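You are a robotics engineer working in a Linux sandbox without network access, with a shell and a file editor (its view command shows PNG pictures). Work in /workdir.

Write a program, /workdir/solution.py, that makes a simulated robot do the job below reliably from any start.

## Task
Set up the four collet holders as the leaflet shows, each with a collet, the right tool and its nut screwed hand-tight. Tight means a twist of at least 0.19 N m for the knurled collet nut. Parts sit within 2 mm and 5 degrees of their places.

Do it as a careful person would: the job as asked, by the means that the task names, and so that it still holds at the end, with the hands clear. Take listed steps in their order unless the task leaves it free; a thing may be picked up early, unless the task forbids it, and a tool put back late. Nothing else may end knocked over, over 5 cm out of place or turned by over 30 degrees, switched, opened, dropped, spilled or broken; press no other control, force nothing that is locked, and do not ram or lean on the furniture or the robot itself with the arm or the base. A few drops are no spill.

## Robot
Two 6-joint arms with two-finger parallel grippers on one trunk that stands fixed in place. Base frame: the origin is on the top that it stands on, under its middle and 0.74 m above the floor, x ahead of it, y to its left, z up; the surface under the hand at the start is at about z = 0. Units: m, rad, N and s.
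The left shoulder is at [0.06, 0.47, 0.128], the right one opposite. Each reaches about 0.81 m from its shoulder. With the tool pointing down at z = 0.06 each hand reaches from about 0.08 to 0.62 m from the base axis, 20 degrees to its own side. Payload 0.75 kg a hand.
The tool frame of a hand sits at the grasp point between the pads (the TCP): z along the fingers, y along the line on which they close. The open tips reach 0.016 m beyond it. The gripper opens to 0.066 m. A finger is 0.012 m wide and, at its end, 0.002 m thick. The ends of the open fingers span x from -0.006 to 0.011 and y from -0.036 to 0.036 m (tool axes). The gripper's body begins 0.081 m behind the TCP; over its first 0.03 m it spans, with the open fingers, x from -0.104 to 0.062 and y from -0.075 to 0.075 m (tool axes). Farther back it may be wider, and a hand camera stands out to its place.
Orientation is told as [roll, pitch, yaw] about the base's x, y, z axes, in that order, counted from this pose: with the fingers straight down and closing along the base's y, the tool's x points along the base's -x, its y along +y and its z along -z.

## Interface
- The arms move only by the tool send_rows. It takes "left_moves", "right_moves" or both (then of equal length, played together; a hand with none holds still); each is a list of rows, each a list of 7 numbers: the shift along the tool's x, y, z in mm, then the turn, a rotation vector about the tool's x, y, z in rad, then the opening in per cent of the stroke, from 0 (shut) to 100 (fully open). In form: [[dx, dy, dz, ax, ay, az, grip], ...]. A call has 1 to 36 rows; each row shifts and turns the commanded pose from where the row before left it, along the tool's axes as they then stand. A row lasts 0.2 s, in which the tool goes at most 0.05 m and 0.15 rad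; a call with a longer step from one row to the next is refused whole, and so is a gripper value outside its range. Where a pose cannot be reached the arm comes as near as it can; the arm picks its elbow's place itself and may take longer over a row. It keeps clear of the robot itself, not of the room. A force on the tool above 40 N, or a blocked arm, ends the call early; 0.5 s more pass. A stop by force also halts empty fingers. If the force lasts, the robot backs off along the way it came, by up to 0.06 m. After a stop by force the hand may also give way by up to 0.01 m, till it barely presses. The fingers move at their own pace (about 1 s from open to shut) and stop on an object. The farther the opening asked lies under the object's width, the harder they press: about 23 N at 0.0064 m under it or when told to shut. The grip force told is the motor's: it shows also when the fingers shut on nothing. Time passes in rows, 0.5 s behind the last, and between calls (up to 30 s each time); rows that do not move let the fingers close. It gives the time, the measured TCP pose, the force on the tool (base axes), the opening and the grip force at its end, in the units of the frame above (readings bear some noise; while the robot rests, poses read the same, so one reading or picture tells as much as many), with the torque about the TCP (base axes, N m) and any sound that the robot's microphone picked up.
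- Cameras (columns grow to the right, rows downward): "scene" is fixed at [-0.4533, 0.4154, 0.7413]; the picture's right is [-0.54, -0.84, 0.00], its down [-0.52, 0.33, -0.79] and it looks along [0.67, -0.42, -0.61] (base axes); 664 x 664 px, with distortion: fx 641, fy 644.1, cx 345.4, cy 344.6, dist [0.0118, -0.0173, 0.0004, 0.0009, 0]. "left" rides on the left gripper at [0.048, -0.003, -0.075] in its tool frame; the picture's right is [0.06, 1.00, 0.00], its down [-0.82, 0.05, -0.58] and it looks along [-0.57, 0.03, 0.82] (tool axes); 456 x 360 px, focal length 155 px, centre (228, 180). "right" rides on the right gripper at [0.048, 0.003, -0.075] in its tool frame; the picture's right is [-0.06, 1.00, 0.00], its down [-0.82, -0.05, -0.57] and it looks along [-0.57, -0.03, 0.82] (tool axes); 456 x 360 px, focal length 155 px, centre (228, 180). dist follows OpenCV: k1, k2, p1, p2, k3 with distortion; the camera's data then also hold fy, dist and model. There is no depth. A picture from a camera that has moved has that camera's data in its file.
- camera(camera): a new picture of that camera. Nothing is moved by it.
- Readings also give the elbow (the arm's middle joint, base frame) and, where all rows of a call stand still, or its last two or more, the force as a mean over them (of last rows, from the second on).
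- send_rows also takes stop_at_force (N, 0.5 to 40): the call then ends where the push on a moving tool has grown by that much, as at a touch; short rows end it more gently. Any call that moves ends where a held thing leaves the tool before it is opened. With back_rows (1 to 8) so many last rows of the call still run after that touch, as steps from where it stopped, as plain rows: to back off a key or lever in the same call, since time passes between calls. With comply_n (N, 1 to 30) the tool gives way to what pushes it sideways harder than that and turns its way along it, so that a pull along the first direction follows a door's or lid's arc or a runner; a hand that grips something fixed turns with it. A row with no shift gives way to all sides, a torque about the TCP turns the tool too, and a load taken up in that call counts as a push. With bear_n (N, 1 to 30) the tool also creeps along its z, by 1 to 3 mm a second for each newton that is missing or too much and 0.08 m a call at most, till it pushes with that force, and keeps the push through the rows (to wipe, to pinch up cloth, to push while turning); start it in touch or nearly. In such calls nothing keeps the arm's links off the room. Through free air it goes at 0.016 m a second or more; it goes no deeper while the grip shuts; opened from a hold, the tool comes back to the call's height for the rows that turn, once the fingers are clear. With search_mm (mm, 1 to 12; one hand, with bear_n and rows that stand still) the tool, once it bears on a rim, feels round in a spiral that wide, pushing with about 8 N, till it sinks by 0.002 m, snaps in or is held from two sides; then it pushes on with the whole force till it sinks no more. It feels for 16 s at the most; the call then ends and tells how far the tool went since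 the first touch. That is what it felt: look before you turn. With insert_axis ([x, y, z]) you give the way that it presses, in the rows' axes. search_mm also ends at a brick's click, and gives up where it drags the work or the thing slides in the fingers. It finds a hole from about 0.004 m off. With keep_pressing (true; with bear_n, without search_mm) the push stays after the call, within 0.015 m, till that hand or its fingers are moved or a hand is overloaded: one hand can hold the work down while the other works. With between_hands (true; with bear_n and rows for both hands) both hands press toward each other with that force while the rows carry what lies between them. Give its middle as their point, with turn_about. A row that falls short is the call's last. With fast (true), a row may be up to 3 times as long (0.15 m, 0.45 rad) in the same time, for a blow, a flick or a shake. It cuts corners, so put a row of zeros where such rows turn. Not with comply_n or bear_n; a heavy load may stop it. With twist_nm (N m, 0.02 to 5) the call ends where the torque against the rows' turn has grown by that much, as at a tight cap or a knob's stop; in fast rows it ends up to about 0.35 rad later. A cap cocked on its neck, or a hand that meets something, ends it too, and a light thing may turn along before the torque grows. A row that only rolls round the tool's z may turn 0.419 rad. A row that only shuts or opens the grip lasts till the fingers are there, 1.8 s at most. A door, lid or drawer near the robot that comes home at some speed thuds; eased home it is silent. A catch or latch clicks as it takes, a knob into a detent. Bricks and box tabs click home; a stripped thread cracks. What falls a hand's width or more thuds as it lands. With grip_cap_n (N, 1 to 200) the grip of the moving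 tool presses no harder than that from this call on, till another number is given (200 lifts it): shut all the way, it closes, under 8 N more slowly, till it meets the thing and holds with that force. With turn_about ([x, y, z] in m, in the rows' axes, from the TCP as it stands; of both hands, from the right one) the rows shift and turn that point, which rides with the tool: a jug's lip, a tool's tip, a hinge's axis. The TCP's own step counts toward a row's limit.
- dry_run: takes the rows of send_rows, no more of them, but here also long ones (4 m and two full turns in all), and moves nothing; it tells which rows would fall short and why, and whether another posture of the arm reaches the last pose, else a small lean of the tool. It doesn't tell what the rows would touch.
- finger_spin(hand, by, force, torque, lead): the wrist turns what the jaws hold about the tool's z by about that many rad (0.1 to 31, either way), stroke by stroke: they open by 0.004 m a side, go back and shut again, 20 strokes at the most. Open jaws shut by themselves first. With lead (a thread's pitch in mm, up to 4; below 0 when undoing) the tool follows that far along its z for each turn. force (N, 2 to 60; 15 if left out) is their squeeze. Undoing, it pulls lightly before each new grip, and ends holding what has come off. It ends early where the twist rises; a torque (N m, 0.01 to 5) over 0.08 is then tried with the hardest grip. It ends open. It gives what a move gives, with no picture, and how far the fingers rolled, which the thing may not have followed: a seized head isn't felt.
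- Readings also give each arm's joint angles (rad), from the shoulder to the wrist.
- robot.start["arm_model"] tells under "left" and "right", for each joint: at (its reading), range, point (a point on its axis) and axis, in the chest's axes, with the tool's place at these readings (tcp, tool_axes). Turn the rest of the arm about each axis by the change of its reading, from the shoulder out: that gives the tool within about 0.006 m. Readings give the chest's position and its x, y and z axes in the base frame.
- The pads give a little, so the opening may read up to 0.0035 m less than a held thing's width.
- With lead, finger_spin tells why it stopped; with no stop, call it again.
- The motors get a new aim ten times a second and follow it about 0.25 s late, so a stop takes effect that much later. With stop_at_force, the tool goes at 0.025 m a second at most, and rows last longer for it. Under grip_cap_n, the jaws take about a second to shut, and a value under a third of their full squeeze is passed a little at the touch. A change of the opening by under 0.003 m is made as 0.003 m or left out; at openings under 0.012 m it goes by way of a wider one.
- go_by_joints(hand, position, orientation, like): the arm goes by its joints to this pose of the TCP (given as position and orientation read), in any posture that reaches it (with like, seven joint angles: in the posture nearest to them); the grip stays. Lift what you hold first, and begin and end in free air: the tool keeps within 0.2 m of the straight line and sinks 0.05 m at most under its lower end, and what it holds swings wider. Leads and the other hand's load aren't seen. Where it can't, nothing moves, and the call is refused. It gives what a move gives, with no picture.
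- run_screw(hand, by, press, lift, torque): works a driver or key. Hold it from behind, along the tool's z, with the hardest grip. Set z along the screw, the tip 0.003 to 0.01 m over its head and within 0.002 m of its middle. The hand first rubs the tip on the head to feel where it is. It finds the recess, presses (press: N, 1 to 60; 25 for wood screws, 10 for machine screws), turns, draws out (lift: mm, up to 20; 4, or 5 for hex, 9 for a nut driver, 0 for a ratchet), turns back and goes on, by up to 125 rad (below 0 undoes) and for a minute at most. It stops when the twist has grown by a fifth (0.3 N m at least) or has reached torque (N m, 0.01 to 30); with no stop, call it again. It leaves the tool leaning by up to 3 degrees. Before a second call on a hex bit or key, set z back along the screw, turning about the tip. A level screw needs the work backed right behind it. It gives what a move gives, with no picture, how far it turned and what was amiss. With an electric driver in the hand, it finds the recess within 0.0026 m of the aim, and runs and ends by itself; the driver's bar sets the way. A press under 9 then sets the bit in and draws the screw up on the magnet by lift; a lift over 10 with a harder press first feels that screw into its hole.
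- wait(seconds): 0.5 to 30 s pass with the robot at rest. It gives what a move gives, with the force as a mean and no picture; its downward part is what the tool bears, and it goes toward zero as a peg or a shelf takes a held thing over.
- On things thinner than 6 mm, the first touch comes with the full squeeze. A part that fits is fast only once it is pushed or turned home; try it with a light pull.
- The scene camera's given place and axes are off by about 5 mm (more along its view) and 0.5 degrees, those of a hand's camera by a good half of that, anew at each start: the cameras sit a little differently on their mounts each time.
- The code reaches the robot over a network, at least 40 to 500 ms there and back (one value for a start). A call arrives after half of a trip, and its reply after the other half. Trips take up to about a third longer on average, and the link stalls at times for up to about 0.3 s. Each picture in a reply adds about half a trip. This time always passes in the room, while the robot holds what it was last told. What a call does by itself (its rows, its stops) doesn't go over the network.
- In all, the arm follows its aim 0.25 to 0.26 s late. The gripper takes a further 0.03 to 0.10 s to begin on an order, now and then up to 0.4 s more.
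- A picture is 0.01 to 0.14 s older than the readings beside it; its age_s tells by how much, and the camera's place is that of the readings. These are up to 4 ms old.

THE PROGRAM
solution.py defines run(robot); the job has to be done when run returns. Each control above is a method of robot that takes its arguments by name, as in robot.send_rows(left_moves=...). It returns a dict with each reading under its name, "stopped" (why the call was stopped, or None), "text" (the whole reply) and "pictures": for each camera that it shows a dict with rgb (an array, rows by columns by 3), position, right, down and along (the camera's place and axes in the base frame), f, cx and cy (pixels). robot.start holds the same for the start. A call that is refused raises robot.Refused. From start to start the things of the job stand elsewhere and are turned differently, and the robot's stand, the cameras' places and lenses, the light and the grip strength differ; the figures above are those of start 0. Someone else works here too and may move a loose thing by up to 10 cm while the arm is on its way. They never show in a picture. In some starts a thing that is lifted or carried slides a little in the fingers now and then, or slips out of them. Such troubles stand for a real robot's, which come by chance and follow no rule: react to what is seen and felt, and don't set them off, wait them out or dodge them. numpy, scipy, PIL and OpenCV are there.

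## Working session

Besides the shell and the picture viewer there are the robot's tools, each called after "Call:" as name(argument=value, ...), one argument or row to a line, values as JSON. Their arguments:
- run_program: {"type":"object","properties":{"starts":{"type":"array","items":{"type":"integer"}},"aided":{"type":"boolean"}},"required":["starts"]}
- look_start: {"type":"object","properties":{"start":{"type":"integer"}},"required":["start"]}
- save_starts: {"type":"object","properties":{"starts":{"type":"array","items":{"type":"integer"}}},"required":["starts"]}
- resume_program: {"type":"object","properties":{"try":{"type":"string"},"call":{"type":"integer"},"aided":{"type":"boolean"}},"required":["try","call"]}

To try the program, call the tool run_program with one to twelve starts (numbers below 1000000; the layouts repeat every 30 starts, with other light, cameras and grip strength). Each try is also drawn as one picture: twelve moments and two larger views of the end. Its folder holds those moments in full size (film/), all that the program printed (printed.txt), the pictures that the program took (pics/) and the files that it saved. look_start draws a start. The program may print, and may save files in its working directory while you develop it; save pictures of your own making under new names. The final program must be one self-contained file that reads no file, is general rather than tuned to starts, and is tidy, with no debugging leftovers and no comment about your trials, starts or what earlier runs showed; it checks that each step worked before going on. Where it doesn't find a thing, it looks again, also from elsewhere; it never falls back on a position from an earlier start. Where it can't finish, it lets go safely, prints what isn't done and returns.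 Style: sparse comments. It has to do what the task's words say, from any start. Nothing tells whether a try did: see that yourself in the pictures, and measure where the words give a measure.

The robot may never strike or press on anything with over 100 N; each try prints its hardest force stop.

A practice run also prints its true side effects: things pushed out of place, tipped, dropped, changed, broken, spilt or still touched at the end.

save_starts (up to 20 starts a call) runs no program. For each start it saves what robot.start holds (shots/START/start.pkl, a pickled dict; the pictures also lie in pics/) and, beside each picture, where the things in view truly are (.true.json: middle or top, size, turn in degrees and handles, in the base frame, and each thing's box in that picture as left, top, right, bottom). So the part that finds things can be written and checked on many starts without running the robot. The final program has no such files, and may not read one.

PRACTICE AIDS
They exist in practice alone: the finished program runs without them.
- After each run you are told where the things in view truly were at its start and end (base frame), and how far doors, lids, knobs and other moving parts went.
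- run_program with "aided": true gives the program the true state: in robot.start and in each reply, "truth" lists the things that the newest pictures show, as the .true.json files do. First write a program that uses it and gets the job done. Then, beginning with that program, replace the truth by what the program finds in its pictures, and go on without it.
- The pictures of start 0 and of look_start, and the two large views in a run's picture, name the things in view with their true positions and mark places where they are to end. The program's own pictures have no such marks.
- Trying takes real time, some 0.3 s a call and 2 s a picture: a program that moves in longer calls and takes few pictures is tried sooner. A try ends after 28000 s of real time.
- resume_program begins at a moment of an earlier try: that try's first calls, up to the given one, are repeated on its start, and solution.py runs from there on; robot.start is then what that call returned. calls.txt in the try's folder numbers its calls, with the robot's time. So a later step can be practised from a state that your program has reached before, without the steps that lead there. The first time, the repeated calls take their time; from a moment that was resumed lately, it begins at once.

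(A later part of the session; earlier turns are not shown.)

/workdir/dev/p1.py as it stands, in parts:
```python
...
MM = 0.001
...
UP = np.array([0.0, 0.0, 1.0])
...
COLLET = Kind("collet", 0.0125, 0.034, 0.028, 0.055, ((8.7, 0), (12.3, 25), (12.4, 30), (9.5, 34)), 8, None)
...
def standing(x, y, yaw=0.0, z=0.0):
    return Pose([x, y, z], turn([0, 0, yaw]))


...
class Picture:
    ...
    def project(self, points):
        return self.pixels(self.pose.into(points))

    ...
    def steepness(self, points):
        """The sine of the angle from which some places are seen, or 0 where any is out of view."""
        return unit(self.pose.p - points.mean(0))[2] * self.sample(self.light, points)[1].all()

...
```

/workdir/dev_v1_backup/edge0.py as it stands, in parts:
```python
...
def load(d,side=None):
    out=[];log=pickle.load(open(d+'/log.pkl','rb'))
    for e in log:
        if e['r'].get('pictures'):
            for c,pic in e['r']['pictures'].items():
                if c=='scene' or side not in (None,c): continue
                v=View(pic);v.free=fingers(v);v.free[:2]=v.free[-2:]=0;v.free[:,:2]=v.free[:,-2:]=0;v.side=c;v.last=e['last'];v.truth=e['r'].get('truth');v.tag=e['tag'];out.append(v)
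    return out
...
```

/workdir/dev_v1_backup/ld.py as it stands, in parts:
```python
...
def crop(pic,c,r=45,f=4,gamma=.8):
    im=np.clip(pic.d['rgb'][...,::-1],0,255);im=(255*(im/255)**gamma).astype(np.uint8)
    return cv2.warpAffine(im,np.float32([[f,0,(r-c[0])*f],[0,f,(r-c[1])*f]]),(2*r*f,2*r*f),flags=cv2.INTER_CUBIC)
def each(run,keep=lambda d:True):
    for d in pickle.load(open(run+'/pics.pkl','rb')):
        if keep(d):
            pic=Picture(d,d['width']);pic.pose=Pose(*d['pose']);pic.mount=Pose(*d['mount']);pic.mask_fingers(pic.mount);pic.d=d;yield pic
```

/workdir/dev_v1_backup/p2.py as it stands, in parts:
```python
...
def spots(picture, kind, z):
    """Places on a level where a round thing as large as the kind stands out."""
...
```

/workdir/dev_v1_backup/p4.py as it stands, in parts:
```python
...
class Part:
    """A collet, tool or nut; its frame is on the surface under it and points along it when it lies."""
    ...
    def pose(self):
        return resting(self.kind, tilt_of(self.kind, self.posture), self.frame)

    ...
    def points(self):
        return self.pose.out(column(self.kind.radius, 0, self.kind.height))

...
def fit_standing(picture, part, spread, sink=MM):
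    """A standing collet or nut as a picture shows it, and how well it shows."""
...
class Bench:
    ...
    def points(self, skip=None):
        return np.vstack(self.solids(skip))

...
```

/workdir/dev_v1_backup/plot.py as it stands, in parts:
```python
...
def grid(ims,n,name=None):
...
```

```bash
cd /workdir && cat dev/p2.py
```

```text
from p1 import *  #DEV


# ---------------------------------------------------------------- calibration

JOINTS = [0, 1, 3, 4, 5, 6]
# Expected errors of an arm: joint zeros, foot, link lengths, hand's offset and turn, what is left at one place.
ARM_ERRORS = np.r_[np.array([1, 1.5, 1.5, 3, 3, 3]) * DEG, [6 * MM] * 3, [3 * MM] * 2, [2 * MM] * 3, [0.5 * DEG] * 3,
                   [1 * MM] * 3, [0.25 * DEG] * 3]


def skew(v):
    return np.array([[0, -v[2], v[1]], [v[2], 0, -v[0]], [-v[1], v[0], 0]])


class Chain:
    """An arm's kinematics, as read or with given errors."""

    def __init__(self, start, side):
        model, chest = start["arm_model"][side], np.array(start["chest position"])
        self.zero = np.array(model["at"])[JOINTS]
        self.range = np.array(model["range"])[JOINTS]
        self.points = np.array(model["point"])[JOINTS] + chest
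        self.axes = unit(np.array(model["axis"], float)[JOINTS])
        self.tool = Pose(model["tcp"] + chest, Rotation.from_matrix(np.transpose(model["tool_axes"])).as_matrix())

    def forward(self, q, error=np.zeros(len(ARM_ERRORS))):
        """The hand's pose, its slopes by the errors (the first six are also those by the joints), and the joints."""
        link, points, axes = Pose(np.zeros(3), np.eye(3)), np.empty((6, 3)), np.empty((6, 3))
        for i, angle in enumerate(q + error[:6] - self.zero):
            points[i], axes[i] = link.out(self.points[i]), link.R @ self.axes[i]
            R = turn(self.axes[i] * angle)
            link = link @ Pose(self.points[i] - R @ self.points[i], R)
        hand = link @ self.tool
        slopes = np.zeros((6, len(error)))
        slopes[:, :6] = np.c_[cross(axes, hand.p - points), axes].T
        slopes[:3, 6:9] = np.eye(3)
        slopes[:3, 9:11] = unit(points[[2, 4]] - points[[1, 2]]).T
        slopes[:3, 11:14] = slopes[3:, 14:17] = hand.R
        slopes[:, 17:] = np.eye(6)
        return hand.moved(slopes[:, 6:] @ error[6:]), slopes, points

    def inverse(self, goal, q, error=np.zeros(len(ARM_ERRORS))):
        """Joint angles for a pose, or None where it is out of reach."""
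        for _ in range(25):
            hand, slopes, _ = self.forward(q, error)
            miss, J = hand.step_to(goal), slopes[:, :6]
            if abs(miss).max() < 2e-6:
                return q
            step = np.linalg.solve(J.T @ J + 1e-6 * np.eye(6), J.T @ miss)
            q = q + step * min(1, 0.5 / abs(step).max())
        return None


class Calibration:
    """Kalman filter over the rack's place and both arms' errors, fed by sightings of the rack."""

    def __init__(self):
        count = len(ARM_ERRORS)
        self.parts = {"left": slice(3, 3 + count), "right": slice(3 + count, 3 + 2 * count)}
        self.x = np.r_[0.3, np.zeros(2 + 2 * count)]
        self.P = np.diag(np.r_[0.3, 0.3, 1.0, ARM_ERRORS, ARM_ERRORS] ** 2)
        self.seen_from = {}

    def rack(self):
        return standing(*self.x[:3])

    def error(self, side):
        return self.x[self.parts[side]]

    def wander(self, side, hand):
        """Forgets the part of the error that belongs to the place of the last sighting."""
        step = self.seen_from.get(side, hand).step_to(hand)
        kept = np.exp(-0.02 - norm(step[:3]) / 0.15 - norm(step[3:]))
        local = np.arange(-6, 0) + self.parts[side].stop
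        self.x[local] *= kept
        self.P[local] *= kept
        self.P[:, local] *= kept
        self.P[local, local] += (1 - kept ** 2) * ARM_ERRORS[-6:] ** 2
        self.seen_from[side] = hand

    def sight(self, side, hand, slopes):
        """How the rack seems to shift and turn, seen from the hand, with each state."""
        lever = np.eye(6)
        lever[:3, 3:] = skew(hand.p - self.rack().p)
        H = np.zeros((6, len(self.x)))
        H[[0, 1, 5], [0, 1, 2]] = 1
        H[:, self.parts[side]] = -lever @ slopes
        return H

    def update(self, H, surprise, noise):
        gain = np.linalg.solve(H @ self.P @ H.T + noise, H @ self.P).T
        self.x = self.x + gain @ surprise
        rest = np.eye(len(self.x)) - gain @ H
        self.P = rest @ self.P @ rest.T + gain @ noise @ gain.T


# ---------------------------------------------------------------- finding things

def lattice(centre, half, gap):
    """A level square of points; rows run along x, columns along y."""
    steps = np.arange(-round(half / gap), round(half / gap) + 1) * gap
    return centre + np.stack(np.broadcast_arrays(steps[:, None], steps, 0), -1)


def mosaic(pictures, feature, points):
    """A feature's mean over the pictures that show each point, else 0."""
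    total, count = 0, 1e-3
    for picture in pictures:
        values, seen = picture.sample(feature(picture).astype(np.float32), points)
        weight = seen * unit(picture.pose.p - points)[..., 2] ** 3
        total, count = total + values * weight, count + weight
    return total / count


def match(image, template):
    return cv2.filter2D(image.astype(np.float32), -1, template.astype(np.float32), borderType=cv2.BORDER_CONSTANT)


def best_match(points, layers, templates, half, yaws):
    """Score and frame where templates(x, y), one for each layer, agree best with the layers."""
    cells = lattice(np.zeros(3), half, points[1, 0, 0] - points[0, 0, 0])
    best = (-np.inf, None)
    for yaw in yaws:
        patterns = templates(*(cells @ turn([0, 0, yaw]))[..., :2].transpose(2, 0, 1))
        score = sum(map(match, layers, patterns)) / sum(abs(pattern).sum() for pattern in patterns)
        if score.max() > best[0]:
            best = (score.max(), standing(*points.reshape(-1, 3)[score.argmax(), :2], yaw))
    return best


def steel(picture):
    return (picture.cold > 0.12) & (picture.cold < 0.5)


def guess_rack(picture):
    """The likeliest frame of the rack: a grey-blue bar with four bright holders on it."""
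    def templates(x, y):
        inside = (abs(x) < RACK[0]) & (abs(y) < RACK[1])
        around = (abs(x) < RACK[0] + 0.025) & (abs(y) < RACK[1] + 0.025) & ~inside
        holders = np.hypot(x, abs(abs(y) - PITCH) - PITCH / 2) < 0.022
        return inside - 0.7 * around, 2.0 * holders - 0.8 * inside

    points = lattice([0.3, 0, RACK[2]], 0.38, 0.004)
    bar = mosaic([picture], lambda view: steel(view) * 2 - 1, points)
    shine = mosaic([picture], lambda view: steel(view) * np.clip(4 * view.light - 3, -1, 1), points + 0.02 * UP)
    return best_match(points, (bar, shine), templates, 0.2, np.arange(-45, 46, 3) * DEG)[1]


def guess_leaflet(pictures):
    """The frame of the leaflet's lower edge, where white paper meets the bench; x points behind it."""
    def templates(x, y):
        paper = (x > 0) & (x < 0.02) & (abs(y) < LEAFLET_HALF)
        bench = (abs(x + 0.005) < 0.015) & (abs(y) < LEAFLET_HALF + 0.04) & ~paper
        return [paper - 0.7 * bench]

    def white(view):
        return steel(view) * np.clip(4 * view.light - 3, 0, 1) * 2 - 1

    points = lattice([0.35, 0, 0], 0.5, 0.005)
    score, frame = best_match(points, [mosaic(pictures, white, points)], templates, 0.26, np.arange(-50, 51, 2) * DEG)
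    return frame if score > 0.4 else None


def guess_blocks(pictures):
    """Frames of the blue squares."""
    def templates(x, y):
        reach = np.maximum(abs(x), abs(y))
        return [1.5 * (reach < BLOCK_HALF) - 0.5 * (reach < BLOCK_HALF + 0.02)]

    points = lattice([0.25, 0, 0.026], 0.6, 0.004)
    blue, found = mosaic(pictures, lambda view: (view.cold > 0.47) * 2 - 1, points), []
    for _ in range(2):
        score, frame = best_match(points, [blue], templates, 0.1, np.arange(-45, 45, 5) * DEG)
        if score > 0.3:
            found.append(frame)
            blue[norm(points - frame.p, axis=-1) < 0.085] = -1
    return found


def guess_lying(pictures, kind, is_open, centre, half, gap):
    """Score and frame of the likeliest place where a part lies on the bench; x runs from its foot to its top."""
    radii, heights = np.transpose(kind.profile) * MM
    warm = kind in TOOLS and kind.colour[0] > kind.colour[2]
    shown = 1.0 if kind is NUT else 0.75            # bright flanks mirror the bench

    def templates(x, y):
        beyond = np.maximum(abs(y) - shown * np.interp(x + kind.height / 2, heights, radii), abs(x) - kind.height / 2)
        inside = np.clip(0.5 - beyond / gap, 0, 1)
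        around = (1 - inside) * (beyond < 0.008)
        return [inside / inside.sum() - around / around.sum()]

    def tint(view):
        return np.clip((-view.cold if warm else view.cold) / 0.06 - 1.5, -1, 1)

    points = lattice(level(centre, 1.3 * kind.radius), half, gap)
    layer = np.where(is_open(points), mosaic(pictures, tint, points), -1)
    yaws = np.arange(0, 2 * np.pi, 50 * gap)
    return best_match(points, [layer], templates, kind.height / 2 + kind.radius + 0.008, yaws)


def tip_ahead(picture, kind, frame):
    """Whether a lying tool's tip is along the frame's x: the flutes make that half uneven and narrower."""
    count = round(kind.height / 2 / MM) - 4
    strip = frame.out(lattice(np.zeros(3), count * MM, MM)[:, count - 7:count + 8])
    shades = cv2.blur(np.log(picture.sample(picture.colour, strip[:, 3:-3])[0]), (1, 3))
    change = ((shades[3:] - shades[:-3]) ** 2).mean((1, 2))
    width = np.minimum(abs(picture.sample(picture.cold, strip)[0]), 0.2).sum(1)
    return change[count + 2:].mean() / change[:count - 4].mean() > (width[-17:].sum() / width[:17].sum()) ** 4


def bore_is_wide(picture, frame):
    """Whether a standing nut has its threaded end up, where it has no top face round the hole."""
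    inner, outer = (np.log(picture.sample(picture.colour, frame.out(ring(NUT.height * UP, radius, 24)[:, :3]))[0])
                    for radius in (0.0127, 0.017))
    return norm(inner - outer, axis=1).mean() > 0.6


def tip_colour(pictures, hole):
    """The colour of what stands in a hole of the tool block, or None where no picture shows it from above."""
    points = level(hole) + column(0.003, 0.062, 0.074, 0.003)
    views = [picture.sample(picture.colour, points) for picture in pictures if unit(picture.pose.p - hole)[2] > 0.8]
    colours = [colour for colour, seen in views if seen.all()]
    return np.median(np.vstack(colours), 0) if colours else None


def colour_gap(colour, other):
    ratio = np.log(colour / other)
    return np.hypot(2 * norm(ratio - ratio.mean()), ratio.mean())


def spots(picture, kind, z):
    """Places on a level where a round thing as large as the kind stands out."""
    gap = 0.002
    points = lattice(level(picture.pose.p, z), min(0.32, 1.3 * picture.pose.p[2]), gap)
    feature = np.clip(np.minimum(picture.cold - 0.02, 0.5 - picture.cold) / 0.1, 0, 1)
    if kind is NUT:
        feature = np.maximum(feature, np.clip((0.35 - picture.light) / 0.15, 0, 1) * (picture.cold < 0.45))
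    values, seen = picture.sample(feature.astype(np.float32), points)
    values = np.where(seen, values, 0.5)
    cells = lattice(np.zeros(3), kind.radius + 0.018, gap)
    reach = norm(cells, axis=-1)
    core = (reach < 0.9 * kind.radius) & (reach > 0.45 * kind.radius)
    belt = (reach > kind.radius + 0.007) & (reach < kind.radius + 0.017)
    sector = np.round(np.arctan2(cells[..., 0], cells[..., 1]) / (np.pi / 4)) % 8
    around = np.sort([match(values, part / part.sum()) for part in (belt & (sector == k) for k in range(8))], 0)
    strength = match(values * seen, core / core.sum()) - around[1:4].mean(0) - 0.25 * around[4:].mean(0)
    peaks = (strength > 0.5) & (strength == cv2.dilate(strength, np.ones((13, 13), np.uint8)))
    peaks[:16] = peaks[-16:] = peaks[:, :16] = peaks[:, -16:] = False
    return points[peaks]


SLIDES = np.arange(-4, 32, 0.25) * MM
ACROSS, ALONG = np.meshgrid(np.linspace(-1, 1, 11), np.linspace(-1, 1.4, 13))


def tip_patches(picture, kind, seen, slides):
    """Log colours round the tip of a tool whose pose is given in camera axes, with the tool slid down."""
    centres = seen.out((kind.height - 0.7 * kind.radius - slides[:, None, None, None]) * UP)
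    rays = unit(centres)
    up = unit(seen.R[:, 2] - rays * (rays @ seen.R[:, 2])[..., None])
    points = centres + kind.radius * (ACROSS[..., None] * cross(rays, up) + ALONG[..., None] * up)
    return np.log(lookup(picture.colour, picture.pixels(points)) + 0.03)


def likeness(tip, patches):
    """How much each patch is like a tool's tip, in colour and in its edges."""
    def correlation(a, b):
        return unit(b.reshape(len(b), -1)) @ unit(a.ravel())

    change = (patches - tip)[:, np.hypot(ACROSS, np.maximum(ALONG, 0)) < 0.85]
    shading = np.clip(np.median(change, 1, keepdims=True).mean(-1, keepdims=True), -0.3, 0.3)
    unlike = sum(np.minimum(abs(change - offset).mean(-1), 0.4).mean(-1) for offset in (0, shading))
    a, b = np.diff(tip, axis=0)[:, 1:-1], np.diff(patches, axis=1)[:, :, 1:-1]
    c, d = (np.minimum(norm(edges, axis=-1), 0.3) for edges in (a, b))
    return (0.45 * correlation(a.clip(-0.25, 0.25), b.clip(-0.25, 0.25))
            + 0.3 * correlation(c - c.mean(), d - d.mean((1, 2), keepdims=True)) - unlike)
```

```bash
cd /workdir && cat dev/an15.py && OMP_NUM_THREADS=1 timeout 100 python3 dev/an15.py runs/025_start366 398 418; cat dev/dbg.py | head -120
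```

```text
import sys,re,pickle,numpy as np
np.set_printoptions(suppress=True,precision=0,linewidth=200)
run,a,b=sys.argv[1],int(sys.argv[2]),int(sys.argv[3])
t=open(run+'/log.txt').read();M={m[5]:m for m in pickle.load(open(run+'/moves.pkl','rb'))}
for n in range(a,b):
    if n in M:
        m=M[n];l=re.search(r'#%d send_rows (\w) (\d+).* F (\[.*?\]) w (\S+) (\S+) (.*)tw (\S+)(.*)'%n,t)
        print(n,l[2],'cmd',(m[3][0]-m[1])*1000,'lag',(m[3][0]-m[4])*1000,'q6 %.2f'%m[4][5],'F',l[3],'w',l[4],'tw',l[7],l[6],l[8])
398 4 cmd [  -0.  124.  325.   -1. -427.    1.] lag [  0.  14.  -5.  12. -11.  -0.] q6 0.73 F [-1.2, -0.2, 2.5] w 0.0585 tw 0.03    
400 3 cmd [ -15.   61.   31.   25. -105.  -19.] lag [ -4.   7.   3.  22. -14. -10.] q6 0.73 F [-1.2, -0.5, 3.5] w 0.0585 tw -0.06    
401 1 cmd [  2. -23.   4.   6.   7.  -7.] lag [ -1. -16.   3.  16.  -6.  -1.] q6 0.71 F [-1.3, -7.2, -1.8] w 0.0585 tw -0.05    
403 3 cmd [  1.  63.  32. -11. -84.  13.] lag [  2.   7.   0.  15. -10. -13.] q6 0.73 F [0.2, -0.1, 4.2] w 0.0585 tw 0.1    
405 1 cmd [  3.   2.   2.   9.  -7. -22.] lag [  5.   7.  -1.  24.  -7. -35.] q6 0.73 F [0.6, -0.1, 4.4] w 0.0585 tw 0.12    
406 1 cmd [  1.   1. -12.   5.   8. -18.] lag [  5.   8. -13.  30.   1. -54.] q6 0.73 F [1.8, -0.3, 4.5] w 0.0585 tw 0.1    
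407 1 cmd [  1.   1.  -3.   5.   4. -18.] lag [  6.   9. -16.  35.   5. -72.] q6 0.73 F [1.8, -0.2, 4.4] w 0.0585 tw 0.09    
408 1 cmd [  1.   1.  -3.   5.   4. -18.] lag [  7.  11. -18.  41.  10. -91.] q6 0.73 F [1.4, -0.7, 5.1] w 0.0585 tw 0.09    
409 1 cmd [  1.   1.  -3.   5.   4. -18.] lag [   8.   12.  -23.   46.   14. -109.] q6 0.73 F [1.3, 0.6, 5.4] w 0.0585 tw 0.11    
410 1 cmd [  1.   1.  -5.   5.   4. -18.] lag [   9.   13.  -28.   52.   21. -128.] q6 0.73 F [2.2, 0.8, 4.3] w 0.0585 tw 0.11    
411 1 cmd [0. 0. 0. 0. 0. 0.] lag [   9.   12.  -28.   47.   21. -124.] q6 0.73 F [0.8, 0.6, 7.3] w 0.0411 tw 0.12    
413 5 cmd [  -0. -101.  -57.   -1.  137.    2.] lag [  -0.  -15.  -33.   47.   20. -112.] q6 0.72 F [-0.2, -1.2, -6.3] w 0.0411 tw 0.07    
416 18 cmd [-569. -139. -152.   -4.  309.  -36.] lag [  9.  83. -87.  30.  27. -78.] q6 0.65 F [0.3, 0.0, 2.0] w 0.0411 tw 0.0    
RUN = globals().get('run')
import pickle, json, time as _time
np.set_printoptions(suppress=True, precision=2, linewidth=220)
LOGF = open('log.txt', 'w')
PICS = []; MOVES = []
CTX = {}
def log(*a):
    print(*a, file=LOGF); LOGF.flush()
def draw(pic, outs, f=2):
    im = cv2.resize(np.clip(pic.colour*[200,160,115],0,255)[...,::-1].astype(np.uint8)*1, None, fx=f, fy=f, interpolation=cv2.INTER_CUBIC)
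    for o, fr in outs:
        uv, n = pic.trace(o, fr)
        for (a, b), k in zip(uv, o[:, 6]):
            if k > 0 and abs(a) < 2000 and abs(b) < 2000:
                cv2.circle(im, (int(((a+.5)*f-.5)*16), int(((b+.5)*f-.5)*16)), 12, (0, 0, 255), -1, cv2.LINE_AA, 4)
    return im
def trace(tag, pic, fit):
    log('  fit', tag, 'pic', CTX.get('n'), 'score %.2f seen %d' % (fit.score, fit.seen), 'x', fit.x*1000, 'sd', fit.spread()*1000)
    pic.__dict__.setdefault('outs', []).append(fit.model(fit.x))
    cv2.imwrite('f%03d.jpg' % CTX.get('n', 0), draw(pic, pic.outs)[:480], [cv2.IMWRITE_JPEG_QUALITY, 88])
class Spy:
    def __init__(s, robot):
        s.r = robot; s.start = robot.start; s.Refused = robot.Refused; s.truth = robot.start.get('truth'); s.n = 0; CTX['robot'] = s
    def __getattr__(s, name):
        def call(**kw):
            r = getattr(s.r, name)(**kw); s.n += 1
            if r.get('truth'): s.truth = r['truth']
            if name == 'camera': CTX['n'] = s.n; s.data = r['pictures'][kw['camera']]
            elif name != 'dry_run':
                side = kw.get('hand') or ('left' if 'left_moves' in kw else 'right')
                opts = {k: v for k, v in kw.items() if 'moves' not in k}
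                log('  #%d' % s.n, name, side[0], len(kw.get(side+'_moves', [])), opts or '', 't', r['time_s'], 'p', np.array(r[side+'_position'])*1000, 'F', r[side+'_ft_force'], 'w', r[side+'_gripper_width'], r[side+'_grasp_force'], r['stopped'] or '', 'tw', r[side+'_wrist_torque'][2], {k: v for k, v in r.items() if not k.startswith(('left', 'right', 'chest', 'text', 'pictures', 'truth', 'time_s', 'stopped'))} or '')
            return r
        return call
def truths(name):
    return [t for t in CTX['robot'].truth if name in t['name'] and (name == t['name'] or 'block' not in t['name'])]
def keep(arm, pic, tag='', **kw):
    PICS.append(dict(tag=tag, n=CTX['n'], side=arm.side, rgb=CTX['robot'].data['rgb'], f=pic.f, cx=pic.centre[0]+.5, cy=pic.centre[1]+.5, width=pic.width, pose=(pic.pose.p, pic.pose.R), mount=(arm.mount.p, arm.mount.R), rack=arm.calibration.x[:3].copy(), truth=CTX['robot'].truth, held=arm.part and (arm.part.kind.name, arm.held.p, arm.held.R), **kw))
def dump(): pickle.dump(PICS, open('pics.pkl', 'wb')); pickle.dump(MOVES, open('moves.pkl', 'wb'))
def say(tag, job, what):
    if not CTX['robot'].truth: return
    kind, pose = (what.part.kind, what.pose @ what.held) if isinstance(what, Arm) else (what.kind, what.pose)
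    name = {'collet': 'collet', 'nut': 'knurled collet nut'}.get(kind.name, kind.name.split(' ', 1)[-1])
    T = truths(name); x = getattr(job, 'bench', job).calibration.x; mid = pose.out(kind.height/2*UP)
    off = level([.1855 + .05*round((x[0]-.1855)/.05) - x[0], .05*round(x[1]/.05) - x[1]])
    if not T: return log('TRUTH', tag, name, 'not shown')
    t = min(T, key=lambda t: norm(np.array(t['centre']) - mid))
    log('TRUTH', tag, name, 'centre-mine', (np.array(t['centre']) - off - mid)*1000, 'tilt', t['tilt'], 'mine %.0f' % (np.arccos(pose.R[2, 2].clip(-1, 1))/DEG), 'at', t['centre'])
def run(robot):
    robot = Spy(robot); t0 = _time.process_time()
    try:
        (globals().get('experiment') or RUN)(robot)
    except Exception:
        import traceback; log(traceback.format_exc()); print(traceback.format_exc().splitlines()[-1])
    finally:
        log('END cpu %.0f' % (_time.process_time() - t0)); dump()
```

```bash
cd /workdir && cat > dev/an18.py <<'E'
import sys,glob,pickle,numpy as np,collections
C=collections.Counter();big=[]
for run in sorted(glob.glob('runs/025_*')+glob.glob('runs/022_*')):
    M=pickle.load(open(run+'/moves.pkl','rb'))
    streak=0;last=None
    for m in M:
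        side,aim0,q0,aims,q1,n,F,op=m
        cmd=aims[0]-aim0
        if abs(cmd).max()<1e-9: streak=0;continue
        still=abs(q1-q0).max()<0.002
        if still and last==n-1: streak+=1
        elif still: streak=1
        else:
            if streak and last==n-1: C[streak]+=1
            streak=0
        last=n
        if streak>=3: big.append((run[5:],n,streak,np.round((aims[0]-q1)*1000).astype(int).tolist()))
print(C)
for b in big[:40]: print(b)
E
OMP_NUM_THREADS=1 timeout 200 python3 dev/an18.py
```

```text
Counter({1: 42, 3: 1})
('025_start366', 408, 3, [7, 11, -18, 41, 10, -91])
```

```bash
cd /workdir && grep -v "^  #\|^  fit\|^   lower" runs/025_start491/log.txt | head -60 | cut -c1-220; cat dev/pv.py; cat dev/ld.py
```

```text
leaflet (array([540.,  30.,   0.]), np.float64(-10.0)) rack [334.61 -58.05 -22.66]
block 0.032 [ 338. -344.    0.] -35.0 [ 340.92 -345.24    0.88]
block 0.02 [406. 248.   0.] 20.0 [417.04 252.26  -0.02]
TRUTH noted knurled collet nut centre-mine [ 2.68 -0.35 -0.36] tilt 0 mine 0 at [0.259, -0.078, 0.012]
TRUTH noted knurled collet nut centre-mine [-1.93 -4.06  0.04] tilt 0 mine 0 at [0.246, 0.016, 0.012]
TRUTH noted knurled collet nut centre-mine [ 2.46 -3.48 -0.21] tilt 0 mine 0 at [0.169, -0.155, 0.012]
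TRUTH noted knurled collet nut centre-mine [-0.46 -3.95 -0.15] tilt 0 mine 0 at [0.164, -0.039, 0.012]
TRUTH noted collet centre-mine [-6.84  0.99  0.09] tilt 0 mine 0 at [0.376, 0.277, 0.027]
TRUTH noted collet centre-mine [-5.37  2.13  0.19] tilt 0 mine 0 at [0.447, 0.247, 0.027]
TRUTH noted collet centre-mine [-7.93  1.82  0.29] tilt 0 mine 0 at [0.426, 0.297, 0.027]
TOOLS ['gold', 'blac', 'brow', 'silv'] [1.14 2.21]
TRUTH noted twist drill centre-mine [ 4.96 -1.67 -1.18] tilt 0 mine 0 at [0.31, -0.344, 0.05]
TRUTH noted reamer centre-mine [ 4.24 -1.37 -1.18] tilt 0 mine 0 at [0.341, -0.3, 0.048]
TRUTH noted countersink centre-mine [ 6.26 -0.94 -1.18] tilt 0 mine 0 at [0.355, -0.375, 0.044]
TRUTH noted spot drill centre-mine [ 4.54  0.36 -1.68] tilt 0 mine 0 at [0.385, -0.33, 0.043]
SEARCH collet 0.62 [ 652. -210.    0.]
SEARCH collet 0.55 [ 583. -198.    0.]
SEARCH collet 0.49 [ 331. -231.    0.]
LYING collet score 0.50 [ 334. -231.    0.] -179.51829453379068
TRUTH noted collet centre-mine [-75.89 144.95   0.93] tilt 0 mine 82 at [0.259, -0.078, 0.012]
SURVEY missing [0, 0, 0, 0, 0, 0]
PLAN collet 3 left posture 0 stop None lean 45 at [451.48 236.82   9.81] take [-29.52   0.   -45.  ] put [ 22.38   0.   -45.  ] gaps 19 15
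TRUTH located 1 collet centre-mine [-11.11   1.93  -0.97] tilt 0 mine 0 at [0.447, 0.247, 0.027]
TRUTH near collet centre-mine [-11.14   3.16  -1.71] tilt 0 mine 0 at [0.447, 0.247, 0.027]
TRUTH located collet centre-mine [-11.83   3.35  -3.02] tilt 0 mine 0 at [0.447, 0.247, 0.027]
held [1.05 0.   1.02] y 1.0 w 0.0232
TRUTH gripped collet centre-mine [-12.06   3.08  -1.2 ] tilt 2 mine 0 at [0.447, 0.247, 0.028]
TRUTH lifted collet centre-mine [-11.8    3.49  -1.3 ] tilt 2 mine 0 at [0.448, 0.249, 0.072]
TRUTH hold collet centre-mine [-3.39  1.08  0.68] tilt 2 mine 1 at [0.331, -0.169, 0.129]
TRUTH hold collet centre-mine [0.26 0.84 0.23] tilt 1 mine 0 at [0.334, -0.169, 0.099]
TRUTH over collet centre-mine [-1.11  1.01  0.97] tilt 2 mine 0 at [0.332, -0.17, 0.101]
ERR collet left lean 45 [ 0.69 -0.97] tilt [-0.29  0.11] z 57.7
SEATFIT collet [ 1.05  1.08 -3.48] 0.55
TROUBLE collet 3 the collet does not sit in T4
SEATFIT collet [-0.43  0.18  1.6 ] 0.81
FELL IN
PLAN collet 2 left posture 0 stop None lean 20 at [381.95 267.95   9.91] take [  2.1   0.  -20. ] put [  4.28   0.   -20.  ] gaps 20 15
TRUTH located 1 collet centre-mine [-8.   -0.53 -0.28] tilt 0 mine 0 at [0.376, 0.277, 0.027]
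TRUTH near collet centre-mine [-7.82 -0.3  -0.99] tilt 0 mine 0 at [0.376, 0.277, 0.027]
TRUTH located collet centre-mine [-8.6  -0.97 -0.82] tilt 0 mine 0 at [0.376, 0.277, 0.027]
held [-0.6   0.    0.19] y 0.2 w 0.0232
TRUTH gripped collet centre-mine [-8.39 -0.39 -0.86] tilt 0 mine 0 at [0.377, 0.277, 0.027]
TRUTH lifted collet centre-mine [-8.63 -0.32 -0.17] tilt 0 mine 0 at [0.375, 0.278, 0.073]
TRUTH hold collet centre-mine [-0.81  1.46  0.6 ] tilt 0 mine 1 at [0.335, -0.088, 0.111]
TRUTH hold collet centre-mine [-1.26  0.15  0.82] tilt 1 mine 0 at [0.335, -0.09, 0.102]
TRUTH over collet centre-mine [0.5  0.9  1.82] tilt 1 mine 0 at [0.335, -0.089, 0.103]
ERR collet left lean 20 [ 0.38 -1.23] tilt [-0.08  0.04] z 60.0
SEATFIT collet [-0.37 -0.05  0.13] 0.69
TRUTH SEATED collet centre-mine [ 0.18 -0.01 -0.  ] tilt 0 mine 0 at [0.335, -0.09, 0.072]
PLAN collet 1 left posture 0 stop None lean 10 at [433.04 287.12   9.71] take [ -3.89   0.   -10.  ] put [ 45.54   0.   -10.  ] gaps 20 16
TRUTH located 1 collet centre-mine [-9.43  1.91 -0.86] tilt 0 mine 0 at [0.426, 0.297, 0.027]
TRUTH near collet centre-mine [-8.68  0.63 -1.47] tilt 0 mine 0 at [0.426, 0.297, 0.027]
TRUTH located collet centre-mine [-8.89  1.2  -1.79] tilt 0 mine 0 at [0.426, 0.297, 0.027]
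held [-0.23  0.   -0.92] y 0.1 w 0.0236
TRUTH gripped collet centre-mine [-8.61  0.62 -1.29] tilt 1 mine 0 at [0.426, 0.297, 0.027]
TRUTH lifted collet centre-mine [-8.17  0.65 -0.57] tilt 1 mine 0 at [0.426, 0.298, 0.072]
TRUTH hold collet centre-mine [-1.12 -1.38  0.27] tilt 1 mine 1 at [0.333, -0.011, 0.122]
TRUTH hold collet centre-mine [-0.99 -0.6  -0.02] tilt 0 mine 0 at [0.336, -0.011, 0.102]
TRUTH over collet centre-mine [-1.27 -0.37  1.11] tilt 0 mine 0 at [0.335, -0.01, 0.1]
ERR collet left lean 10 [-0.93  0.24] tilt [0.06 0.05] z 60.3
import sys;sys.path.insert(0,'/workdir/dev')
import cv2,glob,os,numpy as np
from plot import grid
# pv.py run:n,n ... program's own pictures; env B=x0,y0,x1,y1,f,cols
x0,y0,x1,y1,f,cols=eval(os.environ.get('B','78,0,378,230,1.3,3'));ims=[]
for a in sys.argv[1:]:
    run,ns=a.split(':')
    for n in ns.split(','):
        im=cv2.imread(glob.glob(f'/workdir/runs/{run}/pics/{int(n):03d}_*.png')[0]);im=(255*(im/255)**.75).astype(np.uint8)
        im=cv2.resize(im[y0:y1,x0:x1],None,fx=f,fy=f,interpolation=cv2.INTER_CUBIC).copy();cv2.putText(im,run[9:]+':'+n,(2,14),0,.5,(0,255,0));ims.append(im)
grid(ims,cols,'/workdir/v/a.png')
import sys,pickle,glob,time; sys.path.insert(0,'/workdir/dev')
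from p3 import *
from t1 import show
from plot import grid
def load(run):
    out=[]
    for d in pickle.load(open(run+'/pics.pkl','rb')):
        pic=Picture(d,d['width']);pic.pose=Pose(*d['pose']);pic.mount=Pose(*d['mount']);pic.mask_fingers(pic.mount);pic.d=d;out.append(pic)
    return out
def crop(pic,c,r=45,f=4,gamma=.8):
    im=np.clip(pic.d['rgb'][...,::-1],0,255);im=(255*(im/255)**gamma).astype(np.uint8)
    return cv2.warpAffine(im,np.float32([[f,0,(r-c[0])*f],[0,f,(r-c[1])*f]]),(2*r*f,2*r*f),flags=cv2.INTER_CUBIC)
def each(run,keep=lambda d:True):
    for d in pickle.load(open(run+'/pics.pkl','rb')):
        if keep(d):
            pic=Picture(d,d['width']);pic.pose=Pose(*d['pose']);pic.mount=Pose(*d['mount']);pic.mask_fingers(pic.mount);pic.d=d;yield pic
```

```bash
cd /workdir && ls runs/025_start491/pics | head -24 | tr '\n' ' '; cat > dev/t41.py <<'E'
from ld import *
from p4 import *
pics=[]
for i,p in enumerate(each('/workdir/runs/025_start491')):
    pics.append(p)
    if i>15: break
place=np.array([0.225,0.089,0.0])
ims=[]
for i,p in enumerate(pics):
    part=Part(COLLET,standing(0.225,0.092))
    st=p.steepness(part.points())
    sp=[s for s in spots(p,COLLET,0.034) if norm(s[:2]-place[:2])<0.03]
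    if st>0:
        sc=[('%.2f'%fit_standing(p,Part(COLLET,standing(*s[:2])),4*MM)[1]) for s in sp]
        print(i,p.d['n'],p.d['side'],'steep %.2f'%st,[np.round(s*1000) for s in sp],sc,'direct %.2f'%fit_standing(p,part,4*MM)[1], 'dist %.2f'%norm(p.pose.p-place))
        ims.append(crop(p,p.project(place+0.02*UP),30,4))
grid(ims,5,'/workdir/v/a.png')
E
cd dev && OMP_NUM_THREADS=1 timeout 200 python3 t41.py 2>&1 | tail -20
```

```text
000_left.json 000_left.png 000_right.json 000_right.png 000_scene.json 000_scene.png 006_left.json 006_left.png 010_left.json 010_left.png 014_left.json 014_left.png 018_left.json 018_left.png 022_left.json 022_left.png 026_left.json 026_left.png 029_left.json 029_left.png 033_left.json 033_left.png 040_right.json 040_right.png Traceback (most recent call last):
  File "/workdir/dev/t41.py", line 15, in <module>
    print(i,p.d['n'],p.d['side'],'steep %.2f'%st,[np.round(s*1000) for s in sp],sc,'direct %.2f'%fit_standing(p,part,4*MM)[1], 'dist %.2f'%norm(p.pose.p-place))
                                                                                                 ~~~~~~~~~~~~^^^^^^^^^^^^^
  File "/workdir/dev/p4.py", line 51, in fit_standing
    found, score = fit(part.posture)
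                   ~~~^^^^^^^^^^^^^^
  File "/workdir/dev/p4.py", line 48, in fit
    frame, found = fit_frame(picture, partial(part_outline, part.kind, posture), part.frame, [spread, spread, sink])
                   ~~~~~~~~~^^^^^^^^^^^^^^^^^^^^^^^^^^^^^^^^^^^^^^^^^^^^^^^^^^^^^^^^^^^^^^^^^^^^^^^^^^^^^^^^^^^^^^^^
  File "/workdir/dev/p4.py", line 41, in fit_frame
    trace("frame", picture, fit)  #DEV
    ^^^^^
NameError: name 'trace' is not defined. Did you mean: 'frame'? Or did you forget to import 'trace'?
```

```bash
cd /workdir/dev && cat quiet.txt; sed -i 's/^pics=\[\]/import p4; p4.trace=lambda *a:None\npics=[]/' t41.py && OMP_NUM_THREADS=1 timeout 200 python3 t41.py 2>&1 | tail -20
```

```text
0 5 left steep 1.00 [] [] direct 0.00 dist 0.37
3 14 left steep 0.92 [array([231.,  82.,  34.])] ['0.70'] direct 0.68 dist 0.34
5 20 left steep 0.99 [array([232.,  81.,  34.])] ['0.56'] direct 0.53 dist 0.32
6 23 left steep 0.92 [array([233.,  79.,  34.])] ['0.63'] direct 0.53 dist 0.35
7 26 left steep 0.71 [] [] direct 0.42 dist 0.45
8 31 right steep 0.89 [array([230., 106.,  34.])] ['0.75'] direct 0.74 dist 0.42
9 34 right steep 0.68 [array([228.,  80.,  34.])] ['0.82'] direct 0.84 dist 0.35
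11 40 right steep 0.59 [] [] direct 0.81 dist 0.51
13 46 right steep 0.89 [array([225.,  80.,  34.])] ['0.77'] direct 0.76 dist 0.36
14 49 right steep 0.69 [] [] direct 0.88 dist 0.46
15 52 right steep 0.53 [] [] direct 0.75 dist 0.59
```

View /workdir/v/a.png

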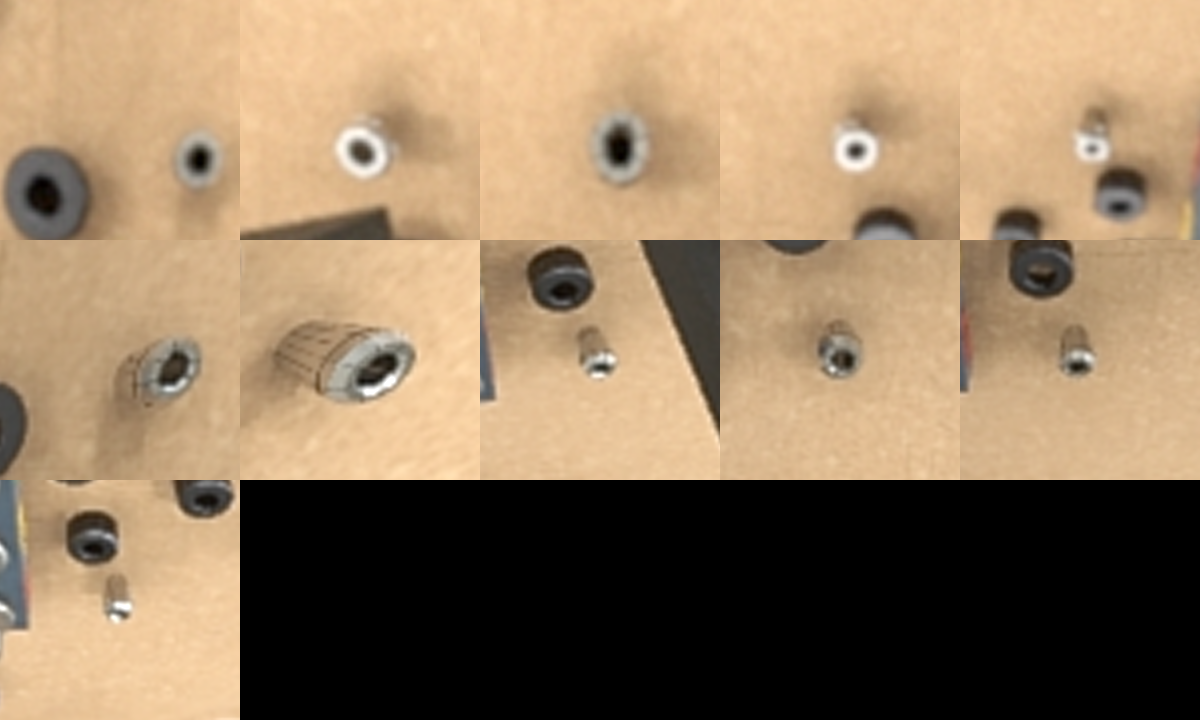

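```bash
cd /workdir && grep -h -A1 "^LYING" runs/0[12]*/log.txt | grep -v "^--\|^  " | cut -c1-150 | head -60
```

```text
LYING silver spot drill score 0.90 [ 474. -306.    0.] 134.64508185574346
TRUTH noted spot drill centre-mine [ 1.53  3.04 -0.  ] tilt 90 mine 90 at [0.473, -0.303, 0.006]
LYING silver spot drill score 0.91 [ 241. -191.    0.] -122.22251502070834
TRUTH noted spot drill centre-mine [ 3.53  2.04 -0.  ] tilt 90 mine 90 at [0.242, -0.189, 0.006]
LYING silver spot drill score 0.91 [ 241. -190.    0.] -122.22251502070834
TRUTH noted spot drill centre-mine [ 3.53  1.04 -0.  ] tilt 90 mine 90 at [0.242, -0.189, 0.006]
LYING silver spot drill score 0.91 [ 119. -190.    0.] -148.0056158015954
TRUTH noted spot drill centre-mine [ 4.53  1.04 -0.  ] tilt 90 mine 90 at [0.121, -0.189, 0.006]
LYING collet score 0.89 [389. 186.   0.] -4.7661670188896
TRUTH noted collet centre-mine [ 2.51 -1.37 -0.07] tilt 82 mine 82 at [0.387, 0.184, 0.011]
LYING collet score 0.90 [390. 186.   0.] -7.630955994543707
TRUTH noted collet centre-mine [ 1.67 -1.48 -0.07] tilt 82 mine 82 at [0.387, 0.184, 0.011]
LYING black reamer score 0.88 [ 251. -161.    0.] -96.43941423982129
TRUTH noted reamer centre-mine [-1.07  2.13 -0.  ] tilt 90 mine 90 at [0.25, -0.16, 0.006]
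LYING nut score 0.47 [101.  27.   0.] -130.81688194767074
SEARCH nut 0.44 [-131.  462.    0.]
LYING nut score 0.44 [-119.  438.    0.] 45.83662361046586
SEARCH nut 0.41 [ 604. -240.    0.]
LYING nut score 0.45 [ 631. -262.    0.] 0.0
SEARCH nut 0.41 [-86. 420.   0.]
LYING nut score 0.47 [-119.  440.    0.] 45.83662361046586
SURVEY missing [0, 0, 0, 0, 0, 1]
LYING nut score 0.45 [108.  31.   0.] 0.0
SEARCH nut 0.43 [ 604. -234.    0.]
LYING nut score 0.39 [-130.  472.    0.] 0.0
SEARCH nut 0.42 [-95. 420.   0.]
LYING nut score 0.42 [-66. 431.   0.] 91.67324722093171
SURVEY missing [0, 0, 0, 0, 0, 1]
LYING nut score 0.49 [106.  31.   0.] -179.51829453379068
SEARCH nut 0.46 [-131. -216.    0.]
LYING nut score 0.29 [-100. -198.    0.] 131.78029288008935
SEARCH nut 0.49 [-119. -243.    0.]
LYING nut score 0.28 [-175. -264.    0.] 120.32113697747288
SEARCH nut 0.44 [448. 117.   0.]
LYING nut score 0.25 [404. 174.   0.] -122.22251502070834
SURVEY missing [0, 0, 0, 0, 0, 1]
LYING collet score 0.89 [391. 186.   0.] -7.630955994543707
TRUTH noted collet centre-mine [ 0.71 -0.74 -0.07] tilt 82 mine 82 at [0.387, 0.184, 0.011]
LYING collet score 0.88 [149. 189.   0.] -159.4647717042119
TRUTH noted collet centre-mine [ 0.15 -0.   -0.07] tilt 82 mine 82 at [0.144, 0.189, 0.011]
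LYING collet score 0.90 [390. 186.   0.] -4.7661670188896
TRUTH noted collet centre-mine [ 1.09 -1.7  -0.07] tilt 82 mine 82 at [0.387, 0.184, 0.011]
LYING collet score 0.91 [149. 188.   0.] -165.19434965552009
TRUTH noted collet centre-mine [ 0.53  0.66 -0.07] tilt 82 mine 82 at [0.145, 0.189, 0.011]
LYING collet score 0.42 [249. 369.   0.] 160.4281826366305
TROUBLE collet 0 no collet was found
LYING nut score 0.31 [ 13. 606.   0.] -156.59998272855776
SEARCH nut 0.55 [103.  27.   0.]
LYING nut score 0.47 [101.  29.   0.] -122.22251502070834
SEARCH nut 0.48 [  70. -588.    0.]
LYING nut score 0.26 [  15. -607.    0.] -90.70983628851309
SEARCH nut 0.46 [-122.  213.    0.]
LYING nut score 0.27 [-79. 166.   0.] 45.83662361046586
SEARCH nut 0.54 [-110.  237.    0.]
LYING nut score 0.29 [-159.  235.    0.] 0.0
SURVEY missing [0, 0, 0, 0, 0, 1]
LYING nut score 0.30 [ 11. 606.   0.] 68.7549354156988
SEARCH nut 0.53 [103.  30.   0.]
LYING nut score 0.49 [100.  28.   0.] -119.35772604505424
SEARCH nut 0.49 [  70. -588.    0.]
```

```bash
cd /workdir && grep -h "^LYING" runs/0[12]*/log.txt | sed 's/ \[.*//' | sort | uniq -c | awk '$NF>=0.45' ; grep -l "guess_lying" dev/t*.py dev/an*.py; ls runs | grep -c . ; ls runs | grep ^018
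```

```text
      1 LYING black reamer score 0.88
      1 LYING brown countersink score 0.84
      1 LYING collet score 0.50
      1 LYING collet score 0.88
      2 LYING collet score 0.89
      2 LYING collet score 0.90
      1 LYING collet score 0.91
      2 LYING nut score 0.45
      3 LYING nut score 0.47
      3 LYING nut score 0.49
      1 LYING silver spot drill score 0.90
      3 LYING silver spot drill score 0.91
dev/t17.py
dev/t18.py
123
018_start10
018_start12
018_start14
018_start15
018_start17
018_start18
018_start20
018_start24
```

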